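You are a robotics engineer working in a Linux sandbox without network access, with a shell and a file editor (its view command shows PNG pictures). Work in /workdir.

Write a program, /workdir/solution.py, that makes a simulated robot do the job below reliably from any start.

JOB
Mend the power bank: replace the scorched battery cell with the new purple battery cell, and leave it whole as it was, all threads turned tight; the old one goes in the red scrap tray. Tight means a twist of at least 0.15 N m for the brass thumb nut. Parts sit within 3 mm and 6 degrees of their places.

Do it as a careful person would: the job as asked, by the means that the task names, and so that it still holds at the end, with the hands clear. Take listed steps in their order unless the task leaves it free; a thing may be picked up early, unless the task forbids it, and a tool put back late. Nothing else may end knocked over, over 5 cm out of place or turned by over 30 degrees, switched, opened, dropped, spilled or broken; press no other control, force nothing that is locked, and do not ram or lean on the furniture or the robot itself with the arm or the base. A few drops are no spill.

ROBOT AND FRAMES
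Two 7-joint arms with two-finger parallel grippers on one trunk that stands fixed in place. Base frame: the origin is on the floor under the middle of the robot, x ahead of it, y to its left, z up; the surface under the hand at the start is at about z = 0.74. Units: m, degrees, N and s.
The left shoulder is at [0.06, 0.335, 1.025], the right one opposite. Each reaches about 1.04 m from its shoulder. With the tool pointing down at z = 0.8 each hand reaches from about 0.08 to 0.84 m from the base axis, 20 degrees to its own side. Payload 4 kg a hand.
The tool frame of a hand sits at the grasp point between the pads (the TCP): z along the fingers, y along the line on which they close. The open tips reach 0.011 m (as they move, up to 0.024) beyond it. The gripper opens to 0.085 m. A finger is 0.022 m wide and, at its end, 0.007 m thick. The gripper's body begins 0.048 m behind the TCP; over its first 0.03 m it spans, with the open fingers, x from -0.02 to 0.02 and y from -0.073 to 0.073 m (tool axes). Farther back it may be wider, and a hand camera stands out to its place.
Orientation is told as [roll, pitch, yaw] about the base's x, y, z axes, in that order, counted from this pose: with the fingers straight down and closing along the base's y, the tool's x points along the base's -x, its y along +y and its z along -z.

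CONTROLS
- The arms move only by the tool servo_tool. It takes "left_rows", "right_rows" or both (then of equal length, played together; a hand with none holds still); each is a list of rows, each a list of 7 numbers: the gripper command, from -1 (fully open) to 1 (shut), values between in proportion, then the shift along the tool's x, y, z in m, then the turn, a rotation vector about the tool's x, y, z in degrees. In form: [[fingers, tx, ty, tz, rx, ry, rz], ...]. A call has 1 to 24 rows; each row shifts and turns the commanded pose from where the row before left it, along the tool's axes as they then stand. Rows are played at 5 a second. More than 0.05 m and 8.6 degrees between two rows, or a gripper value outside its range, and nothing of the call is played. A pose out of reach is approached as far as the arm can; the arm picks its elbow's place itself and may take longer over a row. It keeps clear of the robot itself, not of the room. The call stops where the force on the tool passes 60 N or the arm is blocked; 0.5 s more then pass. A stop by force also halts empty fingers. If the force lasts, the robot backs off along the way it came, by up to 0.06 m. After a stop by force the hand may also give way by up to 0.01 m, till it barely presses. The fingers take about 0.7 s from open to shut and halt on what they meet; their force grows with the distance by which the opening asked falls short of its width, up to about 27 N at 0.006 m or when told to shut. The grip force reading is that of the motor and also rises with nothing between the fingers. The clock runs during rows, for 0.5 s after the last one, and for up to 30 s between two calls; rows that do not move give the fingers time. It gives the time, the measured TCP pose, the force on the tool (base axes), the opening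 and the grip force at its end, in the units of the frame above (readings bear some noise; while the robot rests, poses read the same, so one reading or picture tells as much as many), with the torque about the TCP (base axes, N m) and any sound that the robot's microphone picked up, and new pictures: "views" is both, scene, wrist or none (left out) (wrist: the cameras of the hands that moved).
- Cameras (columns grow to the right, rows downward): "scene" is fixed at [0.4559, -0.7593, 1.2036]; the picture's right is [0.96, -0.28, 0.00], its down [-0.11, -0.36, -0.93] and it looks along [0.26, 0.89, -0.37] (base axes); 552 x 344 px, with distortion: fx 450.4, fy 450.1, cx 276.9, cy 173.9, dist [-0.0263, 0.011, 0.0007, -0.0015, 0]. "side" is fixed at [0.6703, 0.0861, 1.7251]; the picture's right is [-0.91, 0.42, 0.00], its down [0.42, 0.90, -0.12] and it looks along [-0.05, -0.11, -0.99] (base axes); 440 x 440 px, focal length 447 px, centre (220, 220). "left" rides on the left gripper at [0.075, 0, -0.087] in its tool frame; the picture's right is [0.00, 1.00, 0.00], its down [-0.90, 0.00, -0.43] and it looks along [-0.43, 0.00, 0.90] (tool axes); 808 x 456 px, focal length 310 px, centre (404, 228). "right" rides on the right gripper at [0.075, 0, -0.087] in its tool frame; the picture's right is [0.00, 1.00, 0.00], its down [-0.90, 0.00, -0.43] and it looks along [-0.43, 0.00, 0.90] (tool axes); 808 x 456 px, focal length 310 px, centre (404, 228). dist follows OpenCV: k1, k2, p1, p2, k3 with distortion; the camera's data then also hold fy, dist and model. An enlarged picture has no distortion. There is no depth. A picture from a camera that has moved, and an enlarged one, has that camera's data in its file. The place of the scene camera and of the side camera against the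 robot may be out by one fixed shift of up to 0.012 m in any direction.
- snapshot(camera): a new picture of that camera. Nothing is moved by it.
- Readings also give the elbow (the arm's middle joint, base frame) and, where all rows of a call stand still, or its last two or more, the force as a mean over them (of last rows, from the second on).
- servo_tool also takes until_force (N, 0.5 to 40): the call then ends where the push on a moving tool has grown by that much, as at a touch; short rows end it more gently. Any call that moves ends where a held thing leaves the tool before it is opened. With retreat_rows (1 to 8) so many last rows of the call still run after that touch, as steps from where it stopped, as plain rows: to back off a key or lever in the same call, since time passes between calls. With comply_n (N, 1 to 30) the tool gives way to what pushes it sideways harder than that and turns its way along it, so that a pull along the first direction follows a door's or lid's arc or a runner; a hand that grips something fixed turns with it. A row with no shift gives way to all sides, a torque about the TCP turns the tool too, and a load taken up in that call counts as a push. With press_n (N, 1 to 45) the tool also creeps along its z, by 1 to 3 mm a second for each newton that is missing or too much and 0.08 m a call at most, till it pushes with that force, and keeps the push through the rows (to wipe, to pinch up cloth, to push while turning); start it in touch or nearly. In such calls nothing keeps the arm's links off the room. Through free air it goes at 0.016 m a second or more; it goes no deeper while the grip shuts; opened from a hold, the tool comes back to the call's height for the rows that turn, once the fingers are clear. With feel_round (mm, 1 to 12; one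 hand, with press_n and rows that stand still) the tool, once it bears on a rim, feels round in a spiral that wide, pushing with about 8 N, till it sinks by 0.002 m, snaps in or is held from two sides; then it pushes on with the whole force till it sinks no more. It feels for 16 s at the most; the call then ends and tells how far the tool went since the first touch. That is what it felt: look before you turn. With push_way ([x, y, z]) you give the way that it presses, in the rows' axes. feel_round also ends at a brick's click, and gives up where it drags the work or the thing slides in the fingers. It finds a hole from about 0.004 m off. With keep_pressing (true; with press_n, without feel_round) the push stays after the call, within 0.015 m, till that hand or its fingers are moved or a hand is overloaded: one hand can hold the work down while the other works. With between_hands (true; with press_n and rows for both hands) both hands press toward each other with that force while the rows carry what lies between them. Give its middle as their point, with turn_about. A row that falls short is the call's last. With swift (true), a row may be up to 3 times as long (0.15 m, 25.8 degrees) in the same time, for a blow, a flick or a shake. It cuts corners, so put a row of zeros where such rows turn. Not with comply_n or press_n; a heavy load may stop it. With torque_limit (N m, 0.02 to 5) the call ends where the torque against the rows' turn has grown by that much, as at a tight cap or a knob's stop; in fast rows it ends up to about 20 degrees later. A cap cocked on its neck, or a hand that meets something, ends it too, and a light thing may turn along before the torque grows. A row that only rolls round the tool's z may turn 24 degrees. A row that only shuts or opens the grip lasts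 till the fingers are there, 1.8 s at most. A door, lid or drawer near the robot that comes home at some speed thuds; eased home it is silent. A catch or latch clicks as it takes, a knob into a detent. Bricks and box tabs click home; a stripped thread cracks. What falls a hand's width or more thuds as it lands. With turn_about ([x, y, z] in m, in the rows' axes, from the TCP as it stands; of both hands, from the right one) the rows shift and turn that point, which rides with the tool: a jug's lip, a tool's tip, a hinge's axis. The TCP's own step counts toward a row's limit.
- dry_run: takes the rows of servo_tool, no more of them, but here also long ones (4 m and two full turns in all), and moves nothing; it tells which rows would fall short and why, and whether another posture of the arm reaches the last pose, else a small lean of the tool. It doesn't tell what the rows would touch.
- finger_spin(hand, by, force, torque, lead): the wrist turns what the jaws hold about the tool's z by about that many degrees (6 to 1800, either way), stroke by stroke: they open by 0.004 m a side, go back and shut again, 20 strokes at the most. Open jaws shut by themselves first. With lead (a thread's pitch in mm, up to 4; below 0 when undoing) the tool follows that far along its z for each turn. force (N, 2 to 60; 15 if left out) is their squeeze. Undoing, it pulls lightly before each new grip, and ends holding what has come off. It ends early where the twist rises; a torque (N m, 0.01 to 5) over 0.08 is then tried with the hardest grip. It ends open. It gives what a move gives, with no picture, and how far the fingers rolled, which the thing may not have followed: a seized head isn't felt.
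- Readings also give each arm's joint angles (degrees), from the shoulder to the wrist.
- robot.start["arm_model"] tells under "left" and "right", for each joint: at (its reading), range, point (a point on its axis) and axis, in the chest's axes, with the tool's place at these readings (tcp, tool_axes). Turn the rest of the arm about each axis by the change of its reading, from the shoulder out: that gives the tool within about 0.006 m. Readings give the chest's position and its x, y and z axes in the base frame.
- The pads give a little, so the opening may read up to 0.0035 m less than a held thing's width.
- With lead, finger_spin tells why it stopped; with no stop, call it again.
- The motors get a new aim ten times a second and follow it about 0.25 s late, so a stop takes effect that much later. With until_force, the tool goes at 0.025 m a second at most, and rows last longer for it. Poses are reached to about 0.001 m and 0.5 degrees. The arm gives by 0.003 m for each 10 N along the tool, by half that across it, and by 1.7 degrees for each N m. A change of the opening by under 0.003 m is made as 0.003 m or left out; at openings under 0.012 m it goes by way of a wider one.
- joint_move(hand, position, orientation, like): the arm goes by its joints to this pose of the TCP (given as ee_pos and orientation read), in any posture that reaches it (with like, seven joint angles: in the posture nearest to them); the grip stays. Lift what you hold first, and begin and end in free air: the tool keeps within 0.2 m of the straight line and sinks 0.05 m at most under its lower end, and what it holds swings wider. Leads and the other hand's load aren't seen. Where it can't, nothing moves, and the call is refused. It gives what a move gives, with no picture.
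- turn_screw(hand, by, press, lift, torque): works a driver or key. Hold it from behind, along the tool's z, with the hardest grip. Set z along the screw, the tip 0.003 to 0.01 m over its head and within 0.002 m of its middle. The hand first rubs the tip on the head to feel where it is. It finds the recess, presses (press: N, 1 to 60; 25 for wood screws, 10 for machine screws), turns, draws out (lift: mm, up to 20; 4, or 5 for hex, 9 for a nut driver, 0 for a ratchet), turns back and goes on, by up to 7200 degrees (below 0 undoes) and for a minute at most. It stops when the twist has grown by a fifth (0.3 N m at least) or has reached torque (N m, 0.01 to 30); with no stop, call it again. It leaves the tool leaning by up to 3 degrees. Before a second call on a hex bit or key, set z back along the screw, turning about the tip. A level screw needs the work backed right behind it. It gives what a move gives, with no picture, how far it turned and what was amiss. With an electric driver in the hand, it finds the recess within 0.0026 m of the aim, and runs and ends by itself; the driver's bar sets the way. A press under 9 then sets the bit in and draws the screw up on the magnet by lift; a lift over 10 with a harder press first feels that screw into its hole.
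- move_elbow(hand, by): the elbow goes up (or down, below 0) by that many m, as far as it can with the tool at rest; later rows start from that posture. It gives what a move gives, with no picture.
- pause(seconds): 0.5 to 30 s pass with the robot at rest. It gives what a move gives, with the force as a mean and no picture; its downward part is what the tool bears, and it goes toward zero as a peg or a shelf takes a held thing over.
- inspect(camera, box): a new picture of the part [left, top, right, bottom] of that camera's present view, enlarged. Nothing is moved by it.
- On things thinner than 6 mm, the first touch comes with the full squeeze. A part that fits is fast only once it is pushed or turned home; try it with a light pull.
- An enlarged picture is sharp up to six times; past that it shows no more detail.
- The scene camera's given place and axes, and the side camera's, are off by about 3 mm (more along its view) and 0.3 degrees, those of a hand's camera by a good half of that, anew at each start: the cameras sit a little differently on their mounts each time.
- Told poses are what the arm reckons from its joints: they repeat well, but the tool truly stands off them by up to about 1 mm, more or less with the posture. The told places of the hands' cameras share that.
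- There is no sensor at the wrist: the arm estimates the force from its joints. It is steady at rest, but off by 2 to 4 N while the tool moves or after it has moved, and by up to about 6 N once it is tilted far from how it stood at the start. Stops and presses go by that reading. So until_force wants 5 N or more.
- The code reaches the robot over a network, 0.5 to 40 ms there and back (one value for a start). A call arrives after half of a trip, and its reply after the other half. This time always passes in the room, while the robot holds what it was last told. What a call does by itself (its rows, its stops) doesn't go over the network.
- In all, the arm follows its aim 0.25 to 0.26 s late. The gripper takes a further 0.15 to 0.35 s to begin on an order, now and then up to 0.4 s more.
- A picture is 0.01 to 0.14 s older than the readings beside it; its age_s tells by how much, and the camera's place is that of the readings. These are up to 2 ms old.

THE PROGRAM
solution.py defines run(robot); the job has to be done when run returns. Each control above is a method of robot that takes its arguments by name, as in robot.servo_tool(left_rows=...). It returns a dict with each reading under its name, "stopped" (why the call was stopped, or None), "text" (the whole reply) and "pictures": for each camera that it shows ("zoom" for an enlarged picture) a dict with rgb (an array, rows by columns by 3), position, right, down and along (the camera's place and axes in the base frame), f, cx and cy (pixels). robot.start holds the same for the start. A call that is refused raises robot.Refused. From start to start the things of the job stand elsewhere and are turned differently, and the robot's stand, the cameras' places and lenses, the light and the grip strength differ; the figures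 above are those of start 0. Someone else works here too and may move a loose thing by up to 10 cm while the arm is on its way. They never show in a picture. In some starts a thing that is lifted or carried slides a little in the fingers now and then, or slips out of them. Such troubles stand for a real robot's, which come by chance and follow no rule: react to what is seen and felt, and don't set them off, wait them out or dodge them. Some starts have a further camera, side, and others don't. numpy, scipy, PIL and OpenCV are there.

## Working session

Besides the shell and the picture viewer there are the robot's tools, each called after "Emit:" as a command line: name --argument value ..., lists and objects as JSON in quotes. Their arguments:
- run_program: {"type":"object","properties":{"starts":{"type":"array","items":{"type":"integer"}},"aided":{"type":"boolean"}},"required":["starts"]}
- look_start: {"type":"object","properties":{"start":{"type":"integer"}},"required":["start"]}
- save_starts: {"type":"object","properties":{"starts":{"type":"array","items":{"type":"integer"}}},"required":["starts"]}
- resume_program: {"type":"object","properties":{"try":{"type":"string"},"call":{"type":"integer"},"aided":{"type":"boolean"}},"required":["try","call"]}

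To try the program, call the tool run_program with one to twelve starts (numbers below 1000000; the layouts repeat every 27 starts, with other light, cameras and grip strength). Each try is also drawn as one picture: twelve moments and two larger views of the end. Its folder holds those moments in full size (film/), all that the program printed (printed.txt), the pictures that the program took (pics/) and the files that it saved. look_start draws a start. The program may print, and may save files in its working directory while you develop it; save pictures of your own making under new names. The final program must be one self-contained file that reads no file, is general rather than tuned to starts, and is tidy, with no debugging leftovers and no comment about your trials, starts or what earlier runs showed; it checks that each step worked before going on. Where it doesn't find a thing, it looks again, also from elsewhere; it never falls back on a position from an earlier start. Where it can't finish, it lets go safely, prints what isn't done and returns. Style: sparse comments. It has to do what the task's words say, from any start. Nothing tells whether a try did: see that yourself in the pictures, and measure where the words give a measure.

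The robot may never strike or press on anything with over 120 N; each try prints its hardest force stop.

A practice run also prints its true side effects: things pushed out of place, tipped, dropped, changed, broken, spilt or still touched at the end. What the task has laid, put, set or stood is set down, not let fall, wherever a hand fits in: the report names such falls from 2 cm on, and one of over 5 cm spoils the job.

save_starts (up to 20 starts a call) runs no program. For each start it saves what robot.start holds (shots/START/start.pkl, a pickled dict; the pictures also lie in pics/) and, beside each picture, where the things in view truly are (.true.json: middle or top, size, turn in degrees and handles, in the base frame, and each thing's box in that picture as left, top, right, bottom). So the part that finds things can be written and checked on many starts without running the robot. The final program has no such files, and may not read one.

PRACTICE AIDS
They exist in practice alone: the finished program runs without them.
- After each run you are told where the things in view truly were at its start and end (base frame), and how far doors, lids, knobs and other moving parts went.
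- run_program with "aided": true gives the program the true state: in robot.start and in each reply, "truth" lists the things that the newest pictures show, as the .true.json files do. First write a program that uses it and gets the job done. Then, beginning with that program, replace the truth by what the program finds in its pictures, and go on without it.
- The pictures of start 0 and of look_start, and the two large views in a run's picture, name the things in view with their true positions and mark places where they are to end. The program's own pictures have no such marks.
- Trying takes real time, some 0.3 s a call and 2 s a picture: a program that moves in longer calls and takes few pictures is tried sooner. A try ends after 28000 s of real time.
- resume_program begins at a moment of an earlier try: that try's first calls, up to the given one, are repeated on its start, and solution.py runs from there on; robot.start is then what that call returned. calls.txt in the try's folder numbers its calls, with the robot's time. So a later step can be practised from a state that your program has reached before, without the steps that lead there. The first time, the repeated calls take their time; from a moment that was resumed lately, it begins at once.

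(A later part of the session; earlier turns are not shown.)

```bash
cd /workdir && cat src/g_bench.py src/h_handling.py
```

```text
# ---------------------------------------------------------------- the bench: what is where, and how to get about

LYING, LOOSE = spread((8, 8, 2.5), (0.3, 0.3, 8)), spread((8, 8, 4), (4, 4, 8))
CLOSED, PITCHED = spread((8, 8, 0.4), (0.3, 0.3, 8)), spread((8, 8, 4), (4, 0.5, 8))
MAP_HALF = 540
READY_POSTURE = [0, 30, 0, 80, 0, 70, 0]
SURVEY = [(0, 0), (130, -130), (0, -230), (0, 230), (130, 130), (-110, 0), (250, -60), (130, -330), (130, 330)]


class Bench:
    def __init__(self, robot):
        self.robot = robot
        self.hands = self.left, self.right = Hand(robot, "left"), Hand(robot, "right")
        self.left.other, self.right.other = self.right, self.left
        self.mat, self.cradle = Thing("mat", mat_shape()), Thing("cradle", cradle_shape())
        self.mat.rest_z, self.mat.symmetry = 0, 30
        self.tray = Thing("tray", tray_shape(), handles=[((37.5, 0, 15), 90, 1), ((0, 57.5, 15), 0, 1)])
        self.bank = Thing("bank", base_shape(SLOTS), handles=[((0, STUD_Y, 21), 90, 38)])
        self.cover = Cover("cover", cover_shape(), shift(z=PLATE_Z), 33, 40, 20, 5.5)
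        self.board = Board("board", board_shape(), shift(z=DIVIDER_Z + 6), 5, 26, 4, 2.9)
        self.retainer = Retainer("retainer", retainer_shape(), shift(z=DIVIDER_Z), 11, 24, 3, 3.1, 180)
        self.nuts = [Nut("nut", nut_shape(), shift(y=k * STUD_Y, z=NUT_Z), 5.5, 24.4, 8.5, 5.5, 30) for k in (-1, 1)]
        self.cells = self.old_cell, self.new_cell = Cell("scorched cell", "brown"), Cell("new cell", "purple")
        self.parts = [self.cover, self.retainer, self.board, *self.nuts, *self.cells]
        self.tray.sure = self.old_cell.sure = 0.35
        self.filled, self.spots, self.blocked, self.obstructed, self.last_survey = SLOTS, {}, [], [], None

    # ------------------------------------------------------------ room

    def obstacles(self, *but):
        things = [self.bank, self.tray, self.cradle, *self.parts]
        held = [hand.load for hand in self.hands]
        return [t for t in things if t.pose is not None and not t.astray and t not in but and t not in held]

    def room(self, points, *but):
        """How close (mm) points come to the things on the bench."""
        return min(t.shape.gap_to(apply(inv(t.pose), points)).min() for t in self.obstacles(*but)) / MM

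    def room_behind(self, points, part):
        """The same for the leaflet, which leans back behind the mat and may stand right behind a part."""
        q = apply(inv(self.mat.pose), points)
        foot = max(0.165, apply(inv(self.mat.pose) @ part.pose, part.shape.skin())[:, 0].max() + 4 * MM)
        return (foot + 0.35 * q[:, 2] - q[:, 0]).min() / MM

    def travel(self, hand, target):
        """Take a hand to a pose, as low as it can pass over everything."""
        if not hand.other.bracing and not hand.other.load:
            self.retire(hand.other)
        self.cross(hand, target)

    def passing_height(self, hand, start, end):
        points = hand_points(round(hand.gap))
        if hand.load:
            points = np.vstack([points, apply(hand.held, hand.load.shape.skin())])
        n = 3 + int(distance(start, end) / 8 + abs(attitude(start)[0] - attitude(end)[0]) / 4)
        poses = np.array(hand.way(start, end, np.linspace(0, 1, n)))
        poses[:, 2, 3] = 0
        swept = np.vstack([apply(T, points) for T in poses])
        height = MAT_Z + 29 * MM - swept[:, 2].min()
        margin = 3 + 0.025 * hand.load.span if hand.load else 8
        for thing in self.obstacles():
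            flat = apply(inv(levelled(thing.pose)), swept)[:, :2]
            for low, high in thing.shape.solids:
                over = ((flat > low[:2] - 7 * MM) & (flat < high[:2] + 7 * MM)).all(1)
                if over.any():
                    top = apply(thing.pose, list(itertools.product(*zip(low, high))))[:, 2].max()
                    height = max(height, top + margin * MM - swept[over, 2].min())
        return height

    def cross(self, hand, target):
        height = max(self.passing_height(hand, hand.aim, target), min(hand.aim[2, 3], 0.85) if hand.load else 0)
        hand.move(at_least(hand.aim, height))
        hand.move(at_least(target, height), target)

    def rest_pose(self, hand):
        return tool_pose((0.44, 0.4 * hand.side, 0.98), 180)

    def retire(self, hand):
        if distance(hand.aim, self.rest_pose(hand)) > 20:
            self.cross(hand, self.rest_pose(hand))

    def straighten(self, hand):
        """Bring an arm to its rest pose by its joints, which undoes any drift of its posture."""
        hand.call("joint_move", hand=hand.name, position=self.rest_pose(hand)[:3, 3].tolist(),
                  orientation=[0, 0, 180], like=READY_POSTURE)

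    # ------------------------------------------------------------ finding things

    def outermost(self, thing):
        """The closed bank is known by its cover."""
        return self.cover if thing is self.bank and self.cover.seated else thing

    def looks(self, thing):
        shape = thing.shape
        for part in (self.retainer, self.board):
            if thing is self.bank and part.seated:
                shape = shape.carrying(part.shape, part.seat[:3, 3])
        return shape

    def in_the_way(self, thing, T):
        """What may hide a thing that stands at a pose."""
        things = self.obstacles(thing) + [hand.load for hand in self.hands if hand.load not in (None, thing)]
        if thing is not self.outermost(self.bank):
            return [(t.shape, t.pose) for t in things]
        bank, on_it = (T, self.cells) if thing is self.bank else (T @ inv(thing.seat), self.nuts)
        return ([(t.shape, t.pose) for t in things if t is not self.bank and not t.seated]
                + [(p.shape, bank @ p.seat) for p in on_it if p.seated])

    def place_bank(self, T):
        self.bank.pose = T
        for part in self.parts:
            if part.seated:
                part.pose = T @ part.seat

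    def on_bank(self, T):
        return self.bank.pose is not None and (np.abs((inv(self.bank.pose) @ T)[:2, 3]) < (0.022, 0.136)).all()

    def rested(self, thing, T):
        """A seen pose, set exactly on what bears the thing where that is plain."""
        on_mat = self.mat.pose is None or (np.abs((inv(self.mat.pose) @ T)[:2, 3]) < (0.127, 0.262)).all()
        z = thing.pose[2, 3] if thing.seated else (MAT_Z if on_mat else TABLE_Z) + thing.rest_z * MM
        plain = abs(T[2, 3] - z) < 3 * MM and tilt_of(T) < 3 and (thing.seated or not self.on_bank(T))
        return level(*T[:2, 3], z, yaw_of(T)) if plain or thing in (self.mat, self.bank) else T

    def note(self, thing, T):
        if thing is self.outermost(self.bank):
            self.place_bank(self.rested(self.bank, T if thing is self.bank else T @ inv(thing.seat)))
        else:
            thing.pose = self.rested(thing, thing.tidy(T))
        thing.astray = False

    def sight(self, thing, views, guess=None):
        """Look for a thing close to where it is thought to be. Returns its pose as the camera has it, or None."""
        shown = self.outermost(thing)
        guess = shown.pose if guess is None else guess
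        loose = isinstance(shown, Cell) or shown.astray or tilt_of(guess) > 2
        slack = LOOSE if loose else CLOSED if shown is self.cover and shown.seated else LYING
        T, score = fit(self.looks(shown), guess, views, 9, 15 if shown.span < 80 else 4, slack,
                       others=self.in_the_way(shown, guess))
        unmoved = shown.span > 150 and not shown.astray and distance(T, guess) < 4
        if score < shown.sure - 0.11 * unmoved:
            return None
        self.note(shown, T)
        return T if shown is thing else T @ inv(shown.seat)

    def expect(self, thing, views):
        T = self.sight(thing, views)
        if T is None:
            raise Setback(f"the {thing.name} is not where it was")
        return T

    def nearest_hand(self, point):
        free = (h for h in self.hands if not h.load and not h.bracing)
        return min(free, key=lambda h: np.linalg.norm(point - h.shoulder))

    def outlook(self, hand, point, height):
        """A tool pose that has the camera over a point, or as nearly so as the arm can reach."""
        outward = unit(np.cross(point - hand.shoulder, Z))
        for lean in np.radians(np.arange(12, 60, 4)):
            T = tool_pose((0, 0, 0), 180, lean * outward)
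            T[:3, 3] = np.r_[point[:2], MAT_Z] - apply(T @ hand.mount, (0, -0.2 * height, height))
            if hand.stretch(T) < ARM_LENGTH - 0.02:
                break
        return T

    def survey(self, point, height=0.33):
        """A picture from high above a point, with the hand that took it."""
        hand = self.nearest_hand(point)
        T = self.outlook(hand, point, height)
        if self.last_survey is None or self.last_survey[0] is not hand.aim or distance(hand.aim, T) > 60:
            self.travel(hand, T)
            hand.open(WIDE_OPEN)
            self.last_survey = hand.aim, hand.look()
        return hand, self.last_survey[1]

    def look_alikes(self, thing):
        """Points where something else could be taken for a thing."""
        if thing in self.nuts:
            return [nut.pose[:3, 3] for nut in self.nuts if nut is not thing]
        spots = itertools.product(self.filled if thing is self.new_cell else (), (-20, 0, 20))
        return [apply(self.bank.pose, np.array((0, slot + y, CELL_Z)) * MM) for slot, y in spots]

    def find(self, thing, needed=True):
        """Look for a thing all over the bench, from one place after another."""
        thing, self.spots = self.outermost(thing), {}
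        middle = level(0.65, 0, MAT_Z) if self.mat.pose is None else self.mat.pose
        points = [apply(middle, np.r_[p, 0] * MM) for p in SURVEY[:None if needed else 3]]
        if thing.pose is not None:
            points.insert(0, thing.pose[:3, 3])
        heights = [thing.seat[2, 3] / MM if thing.seated else thing.rest_z]
        if thing.astray and thing.seat is not None:
            heights += [thing.seat[2, 3] / MM + k * thing.travel for k in (0, 0.5, 1)]
        taken, yaw = self.look_alikes(thing), 0 if thing.pose is None else yaw_of(thing.pose)
        for point in points:
            view = self.survey(point)[1]
            for z in heights:
                guess = level(*point[:2], MAT_Z + z * MM, yaw)
                T = fit(self.looks(thing), guess, [view], 270, thing.symmetry / 2, LYING, taken=taken)[0]
                if (view.colour_match(thing.shape, T) or 0) > 0.55 and self.confirm(thing, T):
                    return
        if needed:
            raise Failed(f"the {thing.name} is nowhere to be seen")

    def confirm(self, thing, T):
        """Take a closer look at what may be the thing."""
        hand, view = self.survey(T[:3, 3])
        T = fit(self.looks(thing), T, [view], 20, 5, LYING)[0]
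        if self.sight(thing, [hand.look(T[:3, 3], thing.span + 30) if thing.span < 150 else view], T) is None:
            return False
        if thing.seat is not None and not thing.seated:
            thing.seated = thing.is_home(inv(self.bank.pose) @ thing.pose)
            self.place_bank(self.bank.pose)
        return True

    # ------------------------------------------------------------ places on the mat

    def room_map(self, shapes):
        """Signed distances from the shapes' footprints, on a mm grid round the mat's middle."""
        free = np.ones((2 * MAP_HALF, 2 * MAP_HALF), np.uint8)
        for shape, T in shapes:
            corners = apply(inv(self.mat.pose) @ T, shape.corners())[:, 1::-1] / MM + MAP_HALF
            cv2.fillConvexPoly(free, cv2.convexHull(corners.astype(np.int32)), 0)
        return cv2.distanceTransform(free, cv2.DIST_L2, 3) - cv2.distanceTransform(1 - free, cv2.DIST_L2, 3)

    def places(self, part, grips, finger_map, part_map, lie=None):
        """Rows of merit, x, y and yaw for places on the mat where a part can be handled with these grips."""
        grid = np.array([(x, y) for x in range(-114, 115, 4) for y in range(-248, 249, 8)])
        low, high = np.array(part.shape.bounds()) / MM
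        overhang = np.r_[-4, np.clip(high[1] - 60, -4, 25), 0]
        footing = np.array(list(itertools.product(*zip(low + overhang, high - overhang)))) * MM
        area = np.array([(x, y, 0) for x in np.linspace(low[0], high[0], 3)
                         for y in np.linspace(low[1], high[1], 3 + int(high[1] / 8))]) * MM
        now, rows = inv(self.mat.pose) @ part.pose, []
        for yaw in range(0, 360, 45):
            T = turn(Z, yaw) @ (shift(z=part.rest_z) if lie is None else lie)
            spots = grid[(np.abs(grid) + np.abs(apply(T, footing))[:, :2].max(0) / MM < (125, 260)).all(1)]
            for grip in grips:
                offsets = spots @ self.mat.pose[:3, :2].T * MM
                spots = spots[grip.hand.can_work_at(self.mat.pose @ T @ grip.tool, offsets)]
            fingers = np.vstack([apply(T @ grip.tool, hand_points(grip.opening)) for grip in grips])
            fingers = fingers[fingers[:, 2] <= max(42 * MM, fingers[:, 2].min())]
            merit = -0.025 * np.linalg.norm(spots - now[:2, 3] / MM, axis=1) - 0.015 * abs(wrap(yaw - yaw_of(now)))
            for points, room in ((fingers, finger_map), (apply(T, area), part_map)):
                cells = np.unique(np.round(points[:, :2] / MM).astype(int), axis=0) + spots[:, None] + MAP_HALF
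                gap = room[cells[..., 0], cells[..., 1]].min(1)
                merit += np.minimum(gap, 13) - 4 * np.maximum(4 - gap, 0)
            rows.append(np.c_[merit, spots, np.full(len(spots), yaw)])
        return np.vstack(rows)

    def on_mat(self, part, row, lie=None):
        return self.mat.pose @ shift(row[1], row[2]) @ turn(Z, row[3]) @ (shift(z=part.rest_z) if lie is None else lie)

    def finger_zone(self, grip, T):
        """The room that the open fingers take at a part."""
        tip, half = tip_reach(grip.width), grip.opening / 2 + 13
        return block(both(14), both(half), (tip - 60, tip)), T @ grip.tool

    def surroundings(self, *but):
        things = [(t.outline(), t.pose) for t in self.obstacles(*but)] + self.blocked
        zones = [(block(both(36), both(140), (0, 50)), self.bank.pose)] + [zone for _, zone in self.spots.values()]
        if self.new_cell in self.obstacles(*but):
            zones.append((block(both(30), both(40), both(20)), self.new_cell.pose))
        return things, zones

    def arrange(self, parts, things, zones, breadth=9):
        """Places for several parts at once: their total merit, and each one's pose and finger zone."""
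        if not parts:
            return 0, {}
        part, choices, maps = parts[0], {}, (self.room_map(things), self.room_map(things + zones))
        for hand, yaw in itertools.product(self.hands, (180,) if part in self.nuts else (90, 180, 270)):
            grips = [g for g in part.grips([hand]) if hand.can_work_at(part.pose @ g.tool)
                     and abs(attitude(part.pose @ g.tool)[0] - yaw) < 45
                     and (part not in self.nuts or hand is self.worker_for(part))]
            for grip in sorted(grips, key=lambda g: g.cost)[:1]:
                rows = self.places(part, [grip], *maps)
                for row in rows[np.argsort(rows[:, 0])[-400:]] - (grip.cost, 0, 0, 0):
                    region = row[1] // 60, row[2] // 80, row[3] % 180
                    choices[region] = max(choices.get(region, (row, grip)), (row, grip), key=lambda c: c[0][0])
        best = -np.inf, {}
        for row, grip in sorted(choices.values(), key=lambda c: -c[0][0])[:breadth]:
            T = self.on_mat(part, row)
            zone = self.finger_zone(grip, T)
            total, rest = self.arrange(parts[1:], things + [(part.outline(), T)], zones + [zone], max(1, breadth // 3))
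            if row[0] + total > best[0]:
                best = row[0] + total, {part: (T, zone), **rest}
        return best

    def worker_for(self, nut):
        return self.left if nut.seat[1, 3] > 0 else self.right


# ---------------------------------------------------------------- handling parts

HOVER = 50
NUDGES = ((0, 0), (0, -0.8), (0, 0.8), (0, 0), (0.9, 0), (-0.9, 0), (0, 0), (0, 1.4), (0, -1.4))


class Handling(Bench):
    def merit(self, hand, tool, opening, part):
        """How well a hand fits in at a part: at most 8, below 0 where it does not."""
        if not hand.can_work_at(tool):
            return -np.inf
        points = np.vstack([apply(tool @ shift(z=-back), hand_points(opening - closed))
                            for back, closed in ((0, 8), (0, 0), (10, 0), (25, 0), (HOVER, 0))])
        bank = [self.bank, *(p for p in self.parts if p.seated)] if part.seated else []
        gap = min(self.room(points, part, *bank), self.room_behind(points, part))
        strain = 40 * max(hand.stretch(tool) - 0.66, 0) + hand.stretch(tool)
        return min(gap, 8) - 3 * max(2 - gap, 0) - strain - 5 * sum(alike(tool, T) for T in self.obstructed)

    def choose_grip(self, part, grips):
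        """The best grip with its merit; the merit is below 0 if none of them is free."""
        best, choice = (-np.inf, None), (-np.inf, None)
        for grip in sorted(grips, key=lambda g: g.cost):
            if 8 - grip.cost < best[0]:
                break
            merit = self.merit(grip.hand, part.pose @ grip.tool, grip.opening, part)
            if merit - grip.cost > best[0]:
                best, choice = (merit - grip.cost, grip), (merit, grip)
        return choice

    def two_views(self, hand, thing, T):
        """A whole picture, and an enlarged one of a thing's place."""
        middle = T[:3, 3] + hand.pose[:3, 0] * 0.025 * (thing.span > 150)
        return [hand.look(), hand.look(middle, np.clip(1.5 * thing.span, 70, 130))]

    def close_views(self, hand, thing):
        if thing.span < 150:
            return [hand.look(thing.pose[:3, 3], thing.span + 45)]
        return [hand.look()] if thing is self.cover else self.two_views(hand, thing, thing.pose)

    def close_on(self, part, grips):
        """Look at a part from close by and shut the fingers on it. Returns the grip."""
        grip = self.choose_grip(part, grips)[1]
        if grip is None:
            raise Failed(f"the {part.name} is out of reach")
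        hand = grip.hand
        hand.open(grip.opening)
        self.travel(hand, part.pose @ grip.tool @ shift(z=-HOVER))
        thing = self.bank if part.seated and part not in self.nuts else part
        before = part.pose
        self.expect(thing, self.close_views(hand, self.outermost(thing)))
        if part in self.nuts:
            part.pose = part.pose @ turn(Z, yaw_of(inv(part.pose) @ before))
        tool = part.pose @ grip.tool
        hand.settle(tool @ shift(z=-25))
        if hand.feel(tool) and distance(hand.pose, tool) > 3.5:
            self.obstructed += [] if part.seated else [tool]
            raise Setback(f"something is in the fingers' way at the {part.name}")
        hand.shut()
        if abs(hand.gap - grip.width) > 3:
            raise Setback(f"the fingers missed the {part.name}")
        return grip

    def pick(self, part, grips):
        grip = self.close_on(part, grips)
        grip.hand.take(part, grip)
        grip.hand.held = part.tidy(grip.hand.held, -Z)
        return grip.hand

    def let_go(self, hand):
        if hand.opening == 0:
            hand.open(min(hand.grip.opening if hand.load else round(hand.gap) + 10, WIDE_OPEN))
        hand.bracing = False
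        if hand.aim[2, 3] < MAT_Z + 0.09:
            hand.rise(HOVER)

    def set_down(self, hand, T):
        """Put the held part down at a pose and see that it lies there."""
        part, tool = hand.load, T @ inv(hand.held)
        self.travel(hand, at_least(raised(tool, 12), self.passing_height(hand, tool, tool)))
        if hand.lower(tool) > 8:
            self.blocked.append((part.outline(), T))
            raise Setback(f"something is in the way of the {part.name}")
        self.let_go(hand)
        self.spots.pop(part, None)
        part.pose = pose(np.r_[part.pose[:2, 3], T[2, 3]], T[:3, :3])
        if self.sight(part, self.close_views(hand, part)) is None:
            part.astray = True
            raise Setback(f"the {part.name} does not lie where it was put")

    def plan_places(self):
        waiting = [p for p in (self.cover, self.retainer, self.board, *self.nuts) if p.seated]
        self.spots = {}
        self.spots = self.arrange(waiting, *self.surroundings())[1]

    def park(self, hand, later=()):
        """Put the held part on a free place of the mat, from where one of the later grips can take it."""
        part = hand.load
        grip = hand.grip._replace(tool=inv(hand.held))
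        planned = self.spots.pop(part, None)
        if planned and not later and hand.can_work_at(planned[0] @ grip.tool):
            return self.set_down(hand, planned[0])
        things, zones = self.surroundings()
        maps = self.room_map(things), self.room_map(things + zones)
        rows = np.vstack([self.places(part, [grip, other], *maps) - (other.cost, 0, 0, 0) for other in later or [grip]])
        if not len(rows):
            raise Failed(f"there is no room for the {part.name}")
        self.set_down(hand, self.on_mat(part, rows[rows[:, 0].argmax()]))

    def grip_for(self, part, seat):
        """A grip with which a part can be put at a pose; one that lies awkwardly is first laid on the mat."""
        def fitting():
            return [g for g in part.grips(self.hands) if g.hand.can_work_at(seat() @ g.tool)]

        if self.choose_grip(part, fitting())[0] < 0:
            self.park(self.pick(part, part.awkward_grips(self.hands)), fitting())
        grip = self.choose_grip(part, fitting())[1]
        if grip is None:
            raise Setback(f"the {part.name} cannot be brought to its place from where it lies")
        return grip

    def take_bearings(self, part, grip):
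        """Measure the bank with the empty hand, from the very pose in which it will bring the part.

        Returns the part's place, and the camera's error there.
        """
        hand = grip.hand
        hand.open(grip.opening)
        self.travel(hand, raised(self.bank.pose @ part.seat @ grip.tool, part.travel + 9))
        views = self.two_views(hand, part, self.bank.pose @ part.seat)
        seen = self.expect(self.bank, views)
        play = self.stud_offset(part, seen, views[1]) if part in self.nuts else np.eye(4)
        return self.bank.pose @ play @ part.seat, self.bank.pose @ inv(seen)

    def stud_offset(self, nut, bank, view):
        """The cover has play on the studs, so the stud itself is looked for."""
        foot = bank @ shift(y=nut.seat[1, 3] / MM, z=NUT_Z)
        T, score = fit(stud_shape(), foot, [view], 2.5, 0, spread((1.5, 1.5, 0.01), 0.01))
        return pose((inv(foot) @ T)[:3, 3]) if score > 0.5 and distance(T, foot) < 2.5 else np.eye(4)

    def check_hold(self, hand, error):
        """Measure how the part sits in the fingers."""
        part, is_nut = hand.load, hand.load in self.nuts
        closing = np.abs(hand.held[1, :3]) > 0.7
        askew = 0.3 if part is self.cover else 1.5
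        slack = spread(np.where(closing, 1.5, 4), np.where(closing, 6, askew) + 10 * Z * is_nut)
        views = self.two_views(hand, part, part.pose)[::-1]
        fits = []
        for tilt in (0, -5, 5, -10, 10):
            guess = hand.pose @ turn(Y, tilt) @ hand.held
            T, score = fit(part.shape, guess, views, 7, 15 if is_nut else 3, slack)
            fits.append((T, score - 0.02 * max(0, distance(T, part.pose) - 2)))
            if fits[-1][1] > 0.72:
                break
        T, score = max(fits, key=lambda result: result[1])
        if score < part.sure:
            raise Setback(f"the {part.name} does not sit well in the fingers")
        hand.held = part.tidy(inv(hand.pose) @ error @ T, -Z)

    def bring_home(self, part, seat=None, resting=0):
        """Fetch a part and lower it till it rests that high (mm) over its seat.

        Returns the hand, and its pose for the seat.
        """
        grip = self.grip_for(part, seat or (lambda: self.bank.pose @ part.seat))
        place, error = self.take_bearings(part, grip)
        hand = self.pick(part, [grip])
        self.travel(hand, raised(place @ inv(hand.held), part.travel + 9))
        self.check_hold(hand, error)
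        for _ in range(3):
            tool = pose(place[:3, :2] @ NUDGES[part.misses % len(NUDGES)] * MM) @ place @ inv(hand.held)
            hand.move(at_least(tool, hand.aim[2, 3]))
            hand.settle(raised(tool, part.travel + 3), 0.2 if part is self.cover else 0.4)
            height = hand.lower(raised(tool, resting))
            if part is self.cover and height > part.travel - 4:
                height = hand.feel_in(tool)
            if -3 - resting < height < (3.2 if part in self.nuts else 2.4):
                return hand, tool
            part.misses += 1
            hand.move(raised(tool, part.travel + 9 + 0.05 * part.span), stride=8)
            self.check_hold(hand, error)
        raise Setback(f"the {part.name} does not go into its place")

    def leave_seated(self, hand):
        part = hand.load
        self.let_go(hand)
        part.seated = True
        self.place_bank(self.bank.pose)

    def looks_seated(self, part, hand):
        views = self.two_views(hand, part, part.pose)
        T, score = fit(part.shape, part.pose, views[::-1], 6, 4, PITCHED,
                       others=[(self.bank.shape, self.bank.pose)] if part is self.new_cell else ())
        bank = self.sight(self.bank, views)
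        return score >= part.sure and bank is not None and part.is_home(inv(bank) @ part.tidy(T))

    def check_seat(self, part, hand, felt_right=True):
        if not felt_right or not self.looks_seated(part, hand):
            part.seated, part.astray = False, True
            raise Setback(f"the {part.name} does not sit right")
```

```bash
cd /workdir && cat src/e_hand.py src/f_things.py; cat x_slip.py; cat src/z_debug.py
```

```text
# ---------------------------------------------------------------- hands

ARM_LENGTH, HAND_LENGTH = 0.73, 0.3095
WORKING_YAWS = (62, 298)  # the wrist's roll ends near a yaw of 0, so the hands turn by way of 180
WIDE_OPEN = 85


def tool_pose(position, yaw, lean=(0, 0, 0)):
    return pose(position, Rotation.from_rotvec(lean).as_matrix()) @ turn(Z, yaw) @ DOWN


def attitude(T):
    """A tool's yaw (0 to 360) and its lean (a rotation vector)."""
    lean = unit(np.cross(-Z, T[:3, 2]) + 1e-8 * T[:3, 1]) * np.arccos(np.clip(-T[2, 2], -1, 1))
    return yaw_of(Rotation.from_rotvec(-lean).as_matrix() @ T[:3, :3]) % 360, lean


def tips_on(T, yaw, lean, gap):
    """The tool pose that sets the lowest edge of the fingertips on a point."""
    edge = np.sign(lean) * (7 + 4 * np.sin(np.radians(abs(lean))))
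    return T @ turn(Z, yaw) @ DOWN @ turn(Y, lean) @ shift(x=edge, z=-tip_reach(gap))


class Hand:
    def __init__(self, robot, name):
        self.robot, self.name, self.side = robot, name, 1 if name == "left" else -1
        self.shoulder = np.array([0.06, 0.335 * self.side, 1.025])
        self.easy_yaw = 180 - 20 * self.side
        self.load = self.grip = self.held = self.other = None
        self.bracing = False
        self.read(robot.start)
        self.aim, self.opening = self.pose, WIDE_OPEN
        picture = robot.start["pictures"][name]
        axes = Rotation.from_matrix(np.array([picture[k] for k in ("right", "down", "along")]).T).as_matrix()
        self.mount = inv(self.pose) @ pose(picture["position"], axes)

    def read(self, reply):
        axes = Rotation.from_euler("xyz", reply[self.name + "_orientation"], degrees=True).as_matrix()
        self.pose = pose(reply[self.name + "_ee_pos"], axes) @ DOWN
        self.gap = reply[self.name + "_finger_gap"] / MM
        self.torque = reply[self.name + "_wrist_torque"][2]
        self.roll = reply[self.name + "_joint angles"][6]
        self.stopped = reply["stopped"]
        if self.load:
            if self.gap < self.grip.width - 4 or "left the tool" in (self.stopped or ""):
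                lost, self.load = self.load, None
                self.aim, lost.astray = self.pose, True
                raise Setback(f"the {lost.name} slipped from the fingers")
            self.load.pose = self.pose @ self.held

    def call(self, control, **arguments):
        try:
            reply = getattr(self.robot, control)(**arguments)
        except self.robot.Refused as refusal:
            self.aim = self.pose
            raise Setback(f"{control} was refused: {refusal}") from None
        self.read(reply)
        if self.stopped or "out of reach" in reply["text"] or control in ("joint_move", "finger_spin"):
            self.aim = self.pose
        return reply

    def stretch(self, T, offsets=0):
        """How far the wrist is from the shoulder."""
        return np.linalg.norm(T[:3, 3] + offsets - HAND_LENGTH * T[:3, 2] - self.shoulder, axis=-1)

    def can_work_at(self, T, offsets=0):
        within_reach = self.stretch(raised(T, 55), offsets) < ARM_LENGTH
        return within_reach & (WORKING_YAWS[0] < attitude(T)[0] < WORKING_YAWS[1])

    def yaw(self):
        """The tool's yaw, counted on past 0 and 360 as the wrist has rolled."""
        by_roll = self.easy_yaw - self.side * self.roll
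        return by_roll + wrap(attitude(self.aim)[0] - by_roll)

    def way(self, start, end, fractions):
        (yaw0, lean0), (yaw1, lean1) = attitude(start), attitude(end)
        if abs(wrap(yaw1 - yaw0)) < 5:
            yaw0 = yaw1 + wrap(yaw0 - yaw1)
        elif start is self.aim:
            yaw0 = self.yaw()
        return [tool_pose((start + s * (end - start))[:3, 3], yaw0 + s * (yaw1 - yaw0), lean0 + s * (lean1 - lean0))
                for s in fractions]

    def play(self, poses, **options):
        """Go through poses. Returns whether the arm ran to the end."""
        for i in range(0, len(poses), 24):
            rows = []
            for T in poses[i:i + 24]:
                step, self.aim = untwist(inv(self.aim) @ T), T
                rows.append([float(v) for v in (1 - 2 * self.opening / WIDE_OPEN, *step[:3], *np.degrees(step[3:]))])
            self.call("servo_tool", **{self.name + "_rows": rows}, **options)
            if self.stopped:
                return False
        return True

    def move(self, *waypoints, stride=None):
        poses, start, stride = [], self.aim, stride or (28 if self.load else 45)
        for end in waypoints:
            fine = self.way(start, end, np.linspace(0, 1, 9))
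            turned = sum(np.degrees(np.linalg.norm(untwist(inv(a) @ b)[3:])) for a, b in zip(fine, fine[1:]))
            n = int(np.ceil(max(distance(start, end) / stride, turned / 8)))
            steps = np.r_[0.4, np.ones(n), 0.3]
            if distance(start, end) > 0.2 or turned > 0.1:
                poses += self.way(start, end, np.cumsum(steps) / steps.sum())
                start = end
        if not self.play(poses):
            raise Setback(f"the {self.name} arm was stopped: {self.stopped}")

    def rise(self, mm, stride=None):
        self.move(raised(self.aim, mm), stride=stride)

    def settle(self, target, degrees=0.4):
        """Move to a pose and work off the steady part of what the readings say is left."""
        self.move(target)
        if distance(self.pose, target) > 3:
            self.play([target] * 5)
        for gain in (0.8, 0.5, 0.35):
            error = np.clip(untwist(inv(self.pose) @ target), -spread(8, 3), spread(8, 3))
            error[3:] *= np.degrees(np.abs(error[3:])) > (0.4, 0.4, degrees)
            if np.linalg.norm(error[:2]) < 0.4 * MM and not error[3:].any():
                break
            self.play([self.aim @ twist(gain * error)] * 2)
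            self.aim = target
        if distance(self.pose, target) > 4:
            raise Setback(f"the {self.name} hand does not reach its place")

    def feel(self, target, force=6):
        """Creep straight toward a pose. Returns whether something was touched on the way."""
        length = distance(self.aim, target)
        left = np.r_[np.arange(length - 5, 10, -5), np.arange(min(length - 1, 10), 0, -2), 0]
        return not self.play(self.way(self.aim, target, 1 - left / max(length, 1e-6)), until_force=force)

    def lower(self, target, force=6):
        """Go down till the hand bears on something. Returns how far (mm) it stays above the target."""
        self.feel(raised(target, -2 - 0.6 * force), force)
        return height_over(self.pose, target)

    def feel_in(self, target):
        """Let a held part that bears on a rim feel its way in. Returns how far (mm) it stays above the target."""
        self.play([self.aim] * 2, press_n=8, feel_round=3)
        self.aim = self.pose
        return height_over(self.pose, target)

    def open(self, opening):
        self.load = None
        if opening != self.opening:
            self.opening = opening
            self.play([self.aim])

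    def shut(self):
        self.opening = 0
        self.play([self.aim])

    def take(self, part, grip):
        self.load, self.grip, self.held = part, grip, inv(grip.tool)
        part.seated = False

    def twirl(self, degrees, pitch=0):
        """Turn about the tool's axis, clockwise from above, following a thread."""
        angles = np.linspace(0, degrees, int(np.ceil(abs(degrees) / 16)) + 1)[1:]
        if not self.play([self.aim @ shift(z=pitch * a / 360) @ turn(Z, a) for a in angles]):
            raise Setback(f"the {self.name} hand was stopped in a turn: {self.stopped}")

    def body(self):
        things = [(finger_shape(round(self.gap)), self.pose)]
        return things + ([(self.load.shape, self.load.pose)] if self.load else [])

    def look(self, point=None, size=None):
        """A picture from the hand's camera, enlarged round a point so that size (mm) fits in."""
        if point is None:
            picture = self.robot.snapshot(camera=self.name)["pictures"][self.name]
        else:
            wide = self.robot.start["pictures"][self.name]
            q = apply(inv(self.pose @ self.mount), point)
            frame = np.array(wide["rgb"].shape[1::-1])
            half = frame / 2 * np.clip(wide["f"] * size * MM / q[2] / frame[1], 0.18, 1)
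            centre = np.clip(q[:2] / q[2] * wide["f"] + (wide["cx"], wide["cy"]), half, frame - half)
            box = [int(round(v)) for v in (*(centre - half), *(centre + half))]
            picture = self.robot.inspect(camera=self.name, box=box)["pictures"]["zoom"]
        return View(picture, self.pose @ self.mount, self.body()[:1] + self.other.body())

    def calibrate(self):
        """Correct the camera's place on the hand by where it sees the open fingertips."""
        self.open(WIDE_OPEN)
        view = self.look(apply(self.pose, -8 * MM * X), 80)
        view.camera, view.blockers = self.mount, []
        shape = fingertip_shape(self.gap)
        fits = [fit(shape, pose(self.mount[:3, 2] * depth * MM), [view], 5, 0, spread(4, 0.15))
                for depth in np.arange(-6, 7, 1.5)]
        T, score = max(fits, key=lambda result: result[1])
        if score > 0.8:
            self.mount = inv(T) @ self.mount
        return score > 0.8


# ---------------------------------------------------------------- things and ways to grip them

Grip = collections.namedtuple("Grip", "cost hand tool width opening")  # tool: the TCP in the part's frame


class Thing:
    sure = 0.5  # the score from which a fit counts

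    def __init__(self, name, shape, symmetry=180, handles=()):
        self.name, self.shape, self.symmetry, self.handles = name, shape, symmetry, handles
        self.pose = self.seat = None
        self.seated = self.astray = False
        self.rest_z = -shape.bounds()[0][2] / MM
        self.span = 2 * np.linalg.norm(shape.bounds()[1][:2]) / MM

    def outline(self):
        return block(*(np.array(self.shape.bounds()).T / MM))

    def tidy(self, T, up=Z):
        return T

    def grips(self, hands):
        """Grips for sliding the thing along. A handle is the fingertips' place, their yaw and the width there."""
        return [Grip(0, hand, turn(Z, end) @ tips_on(shift(*place), yaw + way, 0, width), width, width + 14)
                for hand in hands for place, yaw, width in self.handles for end in (0, 180) for way in (0, 180)]

    def holds(self):
        return ()


class Part(Thing):
    """A thing that comes off the bank.

    seat: its pose in the bank's frame; travel: how far above that it first meets the bank;
    pinch_z: the height of the point between the pads; room: how far the fingers may go below that point;
    lies: the attitudes in which it is looked for after a fall; core: half width, bottom and top of its body.
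    """

    yaws, leans, along = (90, 270), (0, -5, 5, -10, 10), 0
    lies = [turn(Y, roll) for roll in range(0, 360, 45)]

    def __init__(self, name, shape, seat, travel, width, pinch_z, room, symmetry=360):
        super().__init__(name, shape, symmetry)
        self.seat, self.travel, self.width, self.pinch_z, self.room = seat, travel, width, pinch_z, room
        self.opening, self.seated, self.misses = width + 11, True, 0

    def tool(self, yaw, lean=0, roll=0, along=None, width=None, opening=None):
        """The TCP in the part's frame, leant about the line of closing and rolled about the part's y."""
        a, r = np.radians([abs(lean), abs(roll)])
        aside = 5.5 * min(1, abs(lean) / 40)
        room = (self.room - ((opening or self.opening) / 2 + 7) * np.sin(r)) / np.cos(r)
        depth = min(5.5, (room - (11 - aside) * np.sin(a)) / np.cos(a))
        return (shift(y=self.along if along is None else along, z=self.pinch_z) @ turn(Y, roll) @ turn(Z, yaw) @ DOWN
                @ turn(Y, lean) @ shift(x=np.sign(lean) * aside, z=depth - tip_reach(width or self.width)))

    def grips(self, hands):
        return [Grip(0.3 * abs(lean) + 0.5 * (yaw == 90), hand, self.tool(yaw, lean), self.width, self.opening)
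                for hand in hands for yaw in self.yaws for lean in self.leans]

    def awkward_grips(self, hands):
        return self.grips(hands)

    def holds(self):
        """Ways to pinch the part however it lies: a frame (z outward, y along the closing) and the width there."""
        half, low, high = self.core
        for along, quarter in itertools.product(self.alongs, range(4)):
            width, depth = np.roll((2 * half, high - low), quarter)
            inset = min(depth / 2, 2 + depth / 8)
            frame = shift(y=along, z=(low + high) / 2) @ turn(Y, 90 * quarter) @ shift(z=depth / 2 - inset)
            yield from ((frame @ turn(Z, yaw), width) for yaw in (90, 270))

    def is_home(self, T):
        """Whether a pose in the bank's frame is the seat, as closely as the camera can tell."""
        corners = self.shape.corners()
        return np.linalg.norm(apply(T, corners) - apply(self.seat, corners), axis=1).max() / MM < 2.9 + self.span / 110


class Cover(Part):
    along, alongs, core, whole = 12, (30, -30, 70, -70), (20, 0, 35), whole_cover()


class Retainer(Part):
    alongs, core, whole, lies = (18, -18, 55, -55, 88, -88), (12, 0, 6), whole_retainer(), Part.lies[:4]

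    def tidy(self, T, up=Z):
        """Both faces are alike, so the upper one counts as the top."""
        return T if T[:3, 2] @ up >= 0 else T @ shift(z=6) @ DOWN


class Board(Part):
    yaws, leans, alongs, core, whole = (0, 180), (0, -4, 4), (34, -34), (15, 0, 1.6), whole_board()

    def holds(self):
        yield from super().holds()
        yield from ((shift(z=self.pinch_z) @ turn(Z, yaw), self.width) for yaw in range(0, 360, 90))


class Nut(Part):
    yaws, whole, untouched, binds = range(0, 360, 30), whole_nut(), True, False

    def grips(self, hands):
        grips = [Grip(0, hand, self.tool(yaw), self.width, self.opening) for hand in hands for yaw in self.yaws]
        return [g._replace(cost=abs(attitude(self.pose @ g.tool)[0] - 180) / 60) for g in grips]

    def holds(self):
        for yaw, tilt, aside in itertools.product(self.yaws, range(0, 360, 9), (0, -4, 4)):
            yield shift(z=self.pinch_z) @ turn(Z, yaw) @ turn(Y, tilt) @ shift(x=aside), self.width
        for yaw, side in itertools.product(self.yaws, (-90, 90)):
            yield shift(z=NUT_HEIGHT / 2) @ turn(Z, yaw) @ turn(X, side), NUT_HEIGHT

    def is_home(self, T):
        return distance(T, self.seat) < THREAD_LENGTH + 2 and tilt_of(T) < 8


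class Cell(Part):
    LENGTH, holds = 64, Thing.holds
    lies = [turn(Z, yaw) @ turn(X, pitch) for yaw in (0, 180) for pitch in (0, -25, 25)]

    def __init__(self, name, colour):
        super().__init__(name, cell_shape(colour), None, 19, 18.4, 0, 7.6)
        self.seated, self.rest_z, self.opening, self.whole = False, CELL_RADIUS, 28, self.shape

    def grips(self, hands, leans=(0, -6, 6, -12, 12, -18, 18, -24, 24)):
        return [Grip(0.1 * abs(lean), hand, self.tool(yaw, lean), self.width, self.opening)
                for hand in hands for yaw in self.yaws for lean in leans]

    def awkward_grips(self, hands):
        """Grips for a cell that lies far off or close to something."""
        grips = []
        for hand, yaw, lean in itertools.product(hands, (0, 90, 180, 270), range(-24, 55, 6)):
            if yaw in self.yaws:
                grips += [Grip(0.1 * abs(lean) + 0.2 * abs(roll) + 0.2 * abs(along) + 0.6 * (28 - opening), hand,
                               self.tool(yaw, lean, roll, along, opening=opening), self.width, opening)
                          for roll in (0, -7, 7, -13, 13) for along in (0, -12, 12) for opening in (28, 24)]
            else:
                grips += [Grip(2 + 0.1 * abs(lean) + 0.6 * (76 - opening), hand,
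                               self.tool(yaw, lean, width=self.LENGTH), self.LENGTH, opening) for opening in (76, 72)]
        return grips

    def tidy(self, T, up=Z):
        """The same pose, rolled about the cell's axis so that its z points up."""
        up = T[:3, :3].T @ up
        return T @ turn(Y, np.degrees(np.arctan2(up[0], up[2])))


# ================================================================ SLIP HARNESS (whole job with drops)
_H = dict(rng=None, busy=0, plan={})
def _truth_of(part):
    ts = [t for t in _S["truth"] if t["name"] == _KEY[part.name]]
    c = apply(part.pose, part.shape.middle())
    return min(ts, key=lambda t: np.linalg.norm(t["centre"] - c), default=None), c
def _drop(job, hand, mode):
    part, rng = hand.load, _H["rng"]; _H["busy"] += 1
    try:
        small = part.span < 80
        flip = np.eye(4)
        if mode == "over":
            T = hand.aim
            job.park(hand)
            grip = job.choose_grip(part, [g for g in job.fallen_grips(part) if abs(g.tool[0, 1]) > 0.7 and (part is job.board or abs(g.tool[1, 3]) > 0.015)])[1]
            job.start_afresh()
            hand = grip.hand; hand.open(grip.opening)
            job.travel(hand, part.pose @ grip.tool @ shift(z=-HOVER))
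            hand.take(part, job.shut_round(part, grip))
            hand = job.turn_over(hand)
            flip = shift(z=part.core[1] + part.core[2]) @ turn(Y, 180)
            hand.take(part, hand.grip._replace(tool=inv(flip) @ hand.grip.tool)); part.pose = hand.pose @ hand.held
        B = job.bank.pose; now = inv(B) @ part.pose
        x = rng.choice((-1, 1)) * (rng.uniform(18, 40) if part is job.cover else rng.uniform(10, 34))
        y = np.clip(now[1, 3] / MM, -115, 115) * rng.uniform(0.6, 1.1) + rng.uniform(-15, 15) if small else rng.uniform(-40, 40)
        yaw = rng.uniform(-10, 10) + (yaw_of(now) if small else 180 * round(yaw_of(now) / 180))
        tool = B @ shift(x, y) @ turn(Z, yaw) @ inv(hand.held)
        if mode == "tilt":
            axis = (np.cos(a := rng.uniform(0, 6.28)) * X + np.sin(a) * Y) if small else Y * np.sign(x)
            tool = pose(tool[:3, 3], turn(axis, rng.uniform(12, 30))[:3, :3] @ tool[:3, :3])
        tool = at_least(tool, job.passing_height(hand, tool, tool) + rng.uniform(0, 0.008))
        if not hand.can_work_at(tool): tool = hand.aim
        job.travel(hand, tool)
        hand.open(min(85, hand.grip.opening + 14)); part.astray = True; part.pose = part.pose @ inv(flip)
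        hand.play([hand.aim] * 5)
        _log("DROP", part.name, mode, _sh(inv(B) @ part.pose))
    finally: _H["busy"] -= 1
    raise Setback(f"harness dropped the {part.name} ({mode})")
def _inject(name, phase):
    f = getattr(Job, name)
    def g(self, hand, *a, **k):
        mode = None if _H["busy"] else _H["plan"].pop((hand.load, phase), None)
        if mode: _drop(self, hand, mode)
        return f(self, hand, *a, **k)
    setattr(Job, name, g)
_inject("set_down", "off"); _inject("check_hold", "on")
_rec0, _loc0 = Job.recover, Job.locate
def _rec(self):
    _H["busy"] += 1
    try: _rec0(self)
    finally: _H["busy"] -= 1
def _loc(self, part):
    ok = _loc0(self, part); t, c = _truth_of(part)
    _log("LOCATED", part.name, ok, "seated" * bool(part.seated), _sh(inv(self.bank.pose) @ part.pose), f"tilt {tilt_of(part.pose):.0f}", t and f"true {t.get('tilt')} err {np.linalg.norm(c - t['centre']) * 1000:.0f}")
    return ok
Job.recover, Job.locate = _rec, _loc
_judge0 = Job.judge
def _judge(self, part, T, views):
    r = _judge0(self, part, T, views); _log("   judge", [v.index for v in views], _sh(r[0]), f"{r[1]:.2f} {r[2]:.2f}"); return r
Job.judge = _judge
_init1 = Job.__init__
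def _init2(self, robot):
    _init1(self, robot)
    rng = _H["rng"] = np.random.default_rng(int(abs(sum(robot.start["left_ee_pos"]) + 7 * sum(robot.start["right_ee_pos"])) * 1e5))
    for part in self.parts:
        if rng.uniform() < (0.4 if part in self.cells else 0.7):
            phase = "off" if part is self.old_cell else "on" if part is self.new_cell else rng.choice(("off", "off", "on"))
            modes = ("level", "tilt", "over") if part in (self.board, self.cover) else ("level", "tilt")
            _H["plan"][part, str(phase)] = str(rng.choice(modes))
    _log("PLAN", [(p.name, ph, m) for (p, ph), m in _H["plan"].items()])
Job.__init__ = _init2


# ================================================================ DEV ONLY
import warnings as _w; _w.simplefilter('ignore')
import pickle as _pickle, time as _time, traceback as _tb
np.set_printoptions(precision=2, suppress=True, linewidth=220)
_LOG = open("log.txt", "w")
_S = dict(t=0, calls=0, pics=0, truth=[], job=None, fits=[], rec=0)
def _log(*a): print(f"[{_S['calls']:4d} {_S['t']:6.1f}]", *a, file=_LOG, flush=True)
def _sh(T): return np.r_[T[:3, 3] * 1000, Rotation.from_matrix(T[:3, :3]).as_euler("xyz", degrees=True)].round(2)
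def _name(shape):
    j = _S["job"]
    for t in [j.mat, j.bank, j.tray, j.cradle, *j.parts]:
        if t.shape.rods is shape.rods: return t.name
    return "?"
_call0 = Hand.call
def _call(self, control, **kw):
    _S["calls"] += 1
    read = self.read
    def spy(reply):
        _S["t"] = reply["time"]
        if True:
            n = self.name
            _log("  ", n[0].upper(), control[:6], len(kw.get(n + "_rows", [])), {k: v for k, v in kw.items() if k in ("until_force", "by")} or "",
                 np.array(reply[n + "_ee_pos"]) * 1000, reply[n + "_orientation"], "F", reply[n + "_force"], *(("Tz", reply[n + "_wrist_torque"][2]) if control in ("finger_spin", "pause") or (len(kw.get(n + "_rows", [])) == 1 and abs(kw[n + "_rows"][0][6]) > 5) else ()), *(("grip", reply[n + "_grasp_force"]) if control == "finger_spin" else ()), "gap", round(reply[n + "_finger_gap"] * 1000, 1),
                 "q7", reply[n + "_joint angles"][6], (reply["stopped"] or "")[:160].replace("the force on the tool changed by as much as was asked", "TOUCH").split("TOUCH")[0] + ("TOUCH" if "as much as was asked" in (reply["stopped"] or "") else ""),
                 reply.get("sound") or "", reply.get("fingers rolled") or "", "OOR" if "out of reach" in reply["text"] else "")
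            extra = [l for l in reply["text"].split("\n") if not l.startswith(("left_", "right_", "time", "chest", "stopped", "fingers rolled", "strokes", "truth", "left joints allow", "right joints allow"))]
            if extra: _log("      text:", " | ".join(extra)[:400])
        read(reply)
    self.read = spy
    try: return _call0(self, control, **kw)
    finally: del self.read
Hand.call = _call
_look0 = Hand.look
def _look(self, *a, **k):
    v = _look0(self, *a, **k); v.index = _S["pics"]; v.truth = _S["truth"]; return v
Hand.look = _look
_KEY = {"mat": "blue work mat", "bank": "power bank", "tray": "red scrap tray", "cradle": "cell cradle", "cover": "power bank cover", "retainer": "cell retainer",
        "board": "charge board", "nut": "brass thumb nut", "scorched cell": "scorched battery cell", "new cell": "purple battery cell"}
_fit0 = fit
def fit(shape, T, views, play, swing, slack, others=(), taken=()):
    t0 = _time.process_time()
    R, score = _fit0(shape, T, views, play, swing, slack, others, taken)
    name, tr = _name(shape), ""
    if name != "?":
        low, high = shape.bounds(); c = apply(R, (low + high) / 2)
        ts = [t for t in views[0].truth if t["name"] == _KEY[name]]
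        if ts:
            t = min(ts, key=lambda t: np.linalg.norm(t["centre"] - c))
            tr = f"ERR {((c - t['centre']) * 1000).round(1)} yaw {(yaw_of(R) - t['yaw']) % 180 - 90:.1f} tilt {t.get('tilt')}"
    if name != "?" or score > 0.8: _log(f"fit#{len(_S['fits'])}", name, "pic", [v.index for v in views], "play", play, f"score {score:.2f}", _sh(R), "moved", _sh(inv(T) @ R), tr, f"{_time.process_time() - t0:.1f}s")
    pack = lambda things: [(_name(s), s.solids, P) for s, P in things]
    _S["fits"].append(dict(name=name, on=[p.name for p in (_S["job"].retainer, _S["job"].board) if p.seated] if name == "bank" else [], T0=T, T=R, score=score, play=play, swing=swing, slack=slack, others=pack(others), taken=taken, filled=_S["job"].filled,
                           views=[(v.index, v.camera, pack(v.blockers)) for v in views]))
    _pickle.dump(_S["fits"], open("fits.pkl", "wb"))
    return R, score
def _trace(cls, *names):
    for n in names:
        def make(n, f):
            def g(self, *a, **k):
                _log(">>", n, *[x.name for x in a if hasattr(x, "name")])
                t0 = _time.process_time()
                try: r = f(self, *a, **k)
                except (Setback, Failed) as e:
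                    _log("!!", n, e); raise
                if n == "choose_grip" and r[1] is not None: _log("   grip", round(r[0], 1), r[1].hand.name, _sh(r[1].tool), r[1].opening)
                if n == "plan_places": _log("   spots", {p.name: _sh(s[0])[[0, 1, 5]] for p, s in self.spots.items()}, f"{_time.process_time() - t0:.1f}s")
                if n in ("looks_seated", "press_cell", "lower", "tighten", "feel_in", "nut_height"): _log("   ->", n, round(float(r), 2))
                if n == "stud_offset": _log("   ->", n, _sh(r)[:2])
                if n == "check_hold": _log("   held", _sh(inv(a[0].held)), "nominal", _sh(a[0].grip.tool))
                if n == "take_bearings": _log("   place", _sh(r[0]), "error", _sh(inv(r[0]) @ r[1] @ r[0]))
                return r
            return g
        setattr(cls, n, make(n, getattr(cls, n)))
_trace(Job, "get_ready", "review", "recover", "unscrew", "screw_on", "take_off", "put_on", "find_scorched_cell", "press_bank", "pull_cell", "scrap_cell", "load_cell",
       "choose_grip", "close_on", "set_down", "plan_places", "park", "take_bearings", "check_hold", "bring_home", "looks_seated", "locate", "set_right", "make_room", "lay", "turn_over", "shut_round", "press_cell", "stud_offset", "tighten", "nut_height", "find", "stand_back")
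_trace(Hand, "feel_in", "lower", "calibrate")
_init0 = Job.__init__
def _init(self, robot):
    _init0(self, robot); _S["job"] = self
Job.__init__ = _init
_run0 = run
class _Spy:
    def __init__(s, r): s._r = r
    def __getattr__(s, n):
        f = getattr(s._r, n)
        if n not in ("snapshot", "inspect"): return f
        def g(**k):
            reply = f(**k); _S["calls"] += 1; _S["pics"] += 1; _S["truth"] = reply.get("truth") or []
            return reply
        return g
def run(robot):
    try: _run0(_Spy(robot))
    except Exception:
        _log(_tb.format_exc()); print("CRASH", _tb.format_exc()[-300:])
    import resource; _log("PEAK MB", resource.getrusage(resource.RUSAGE_SELF).ru_maxrss // 1024)
```

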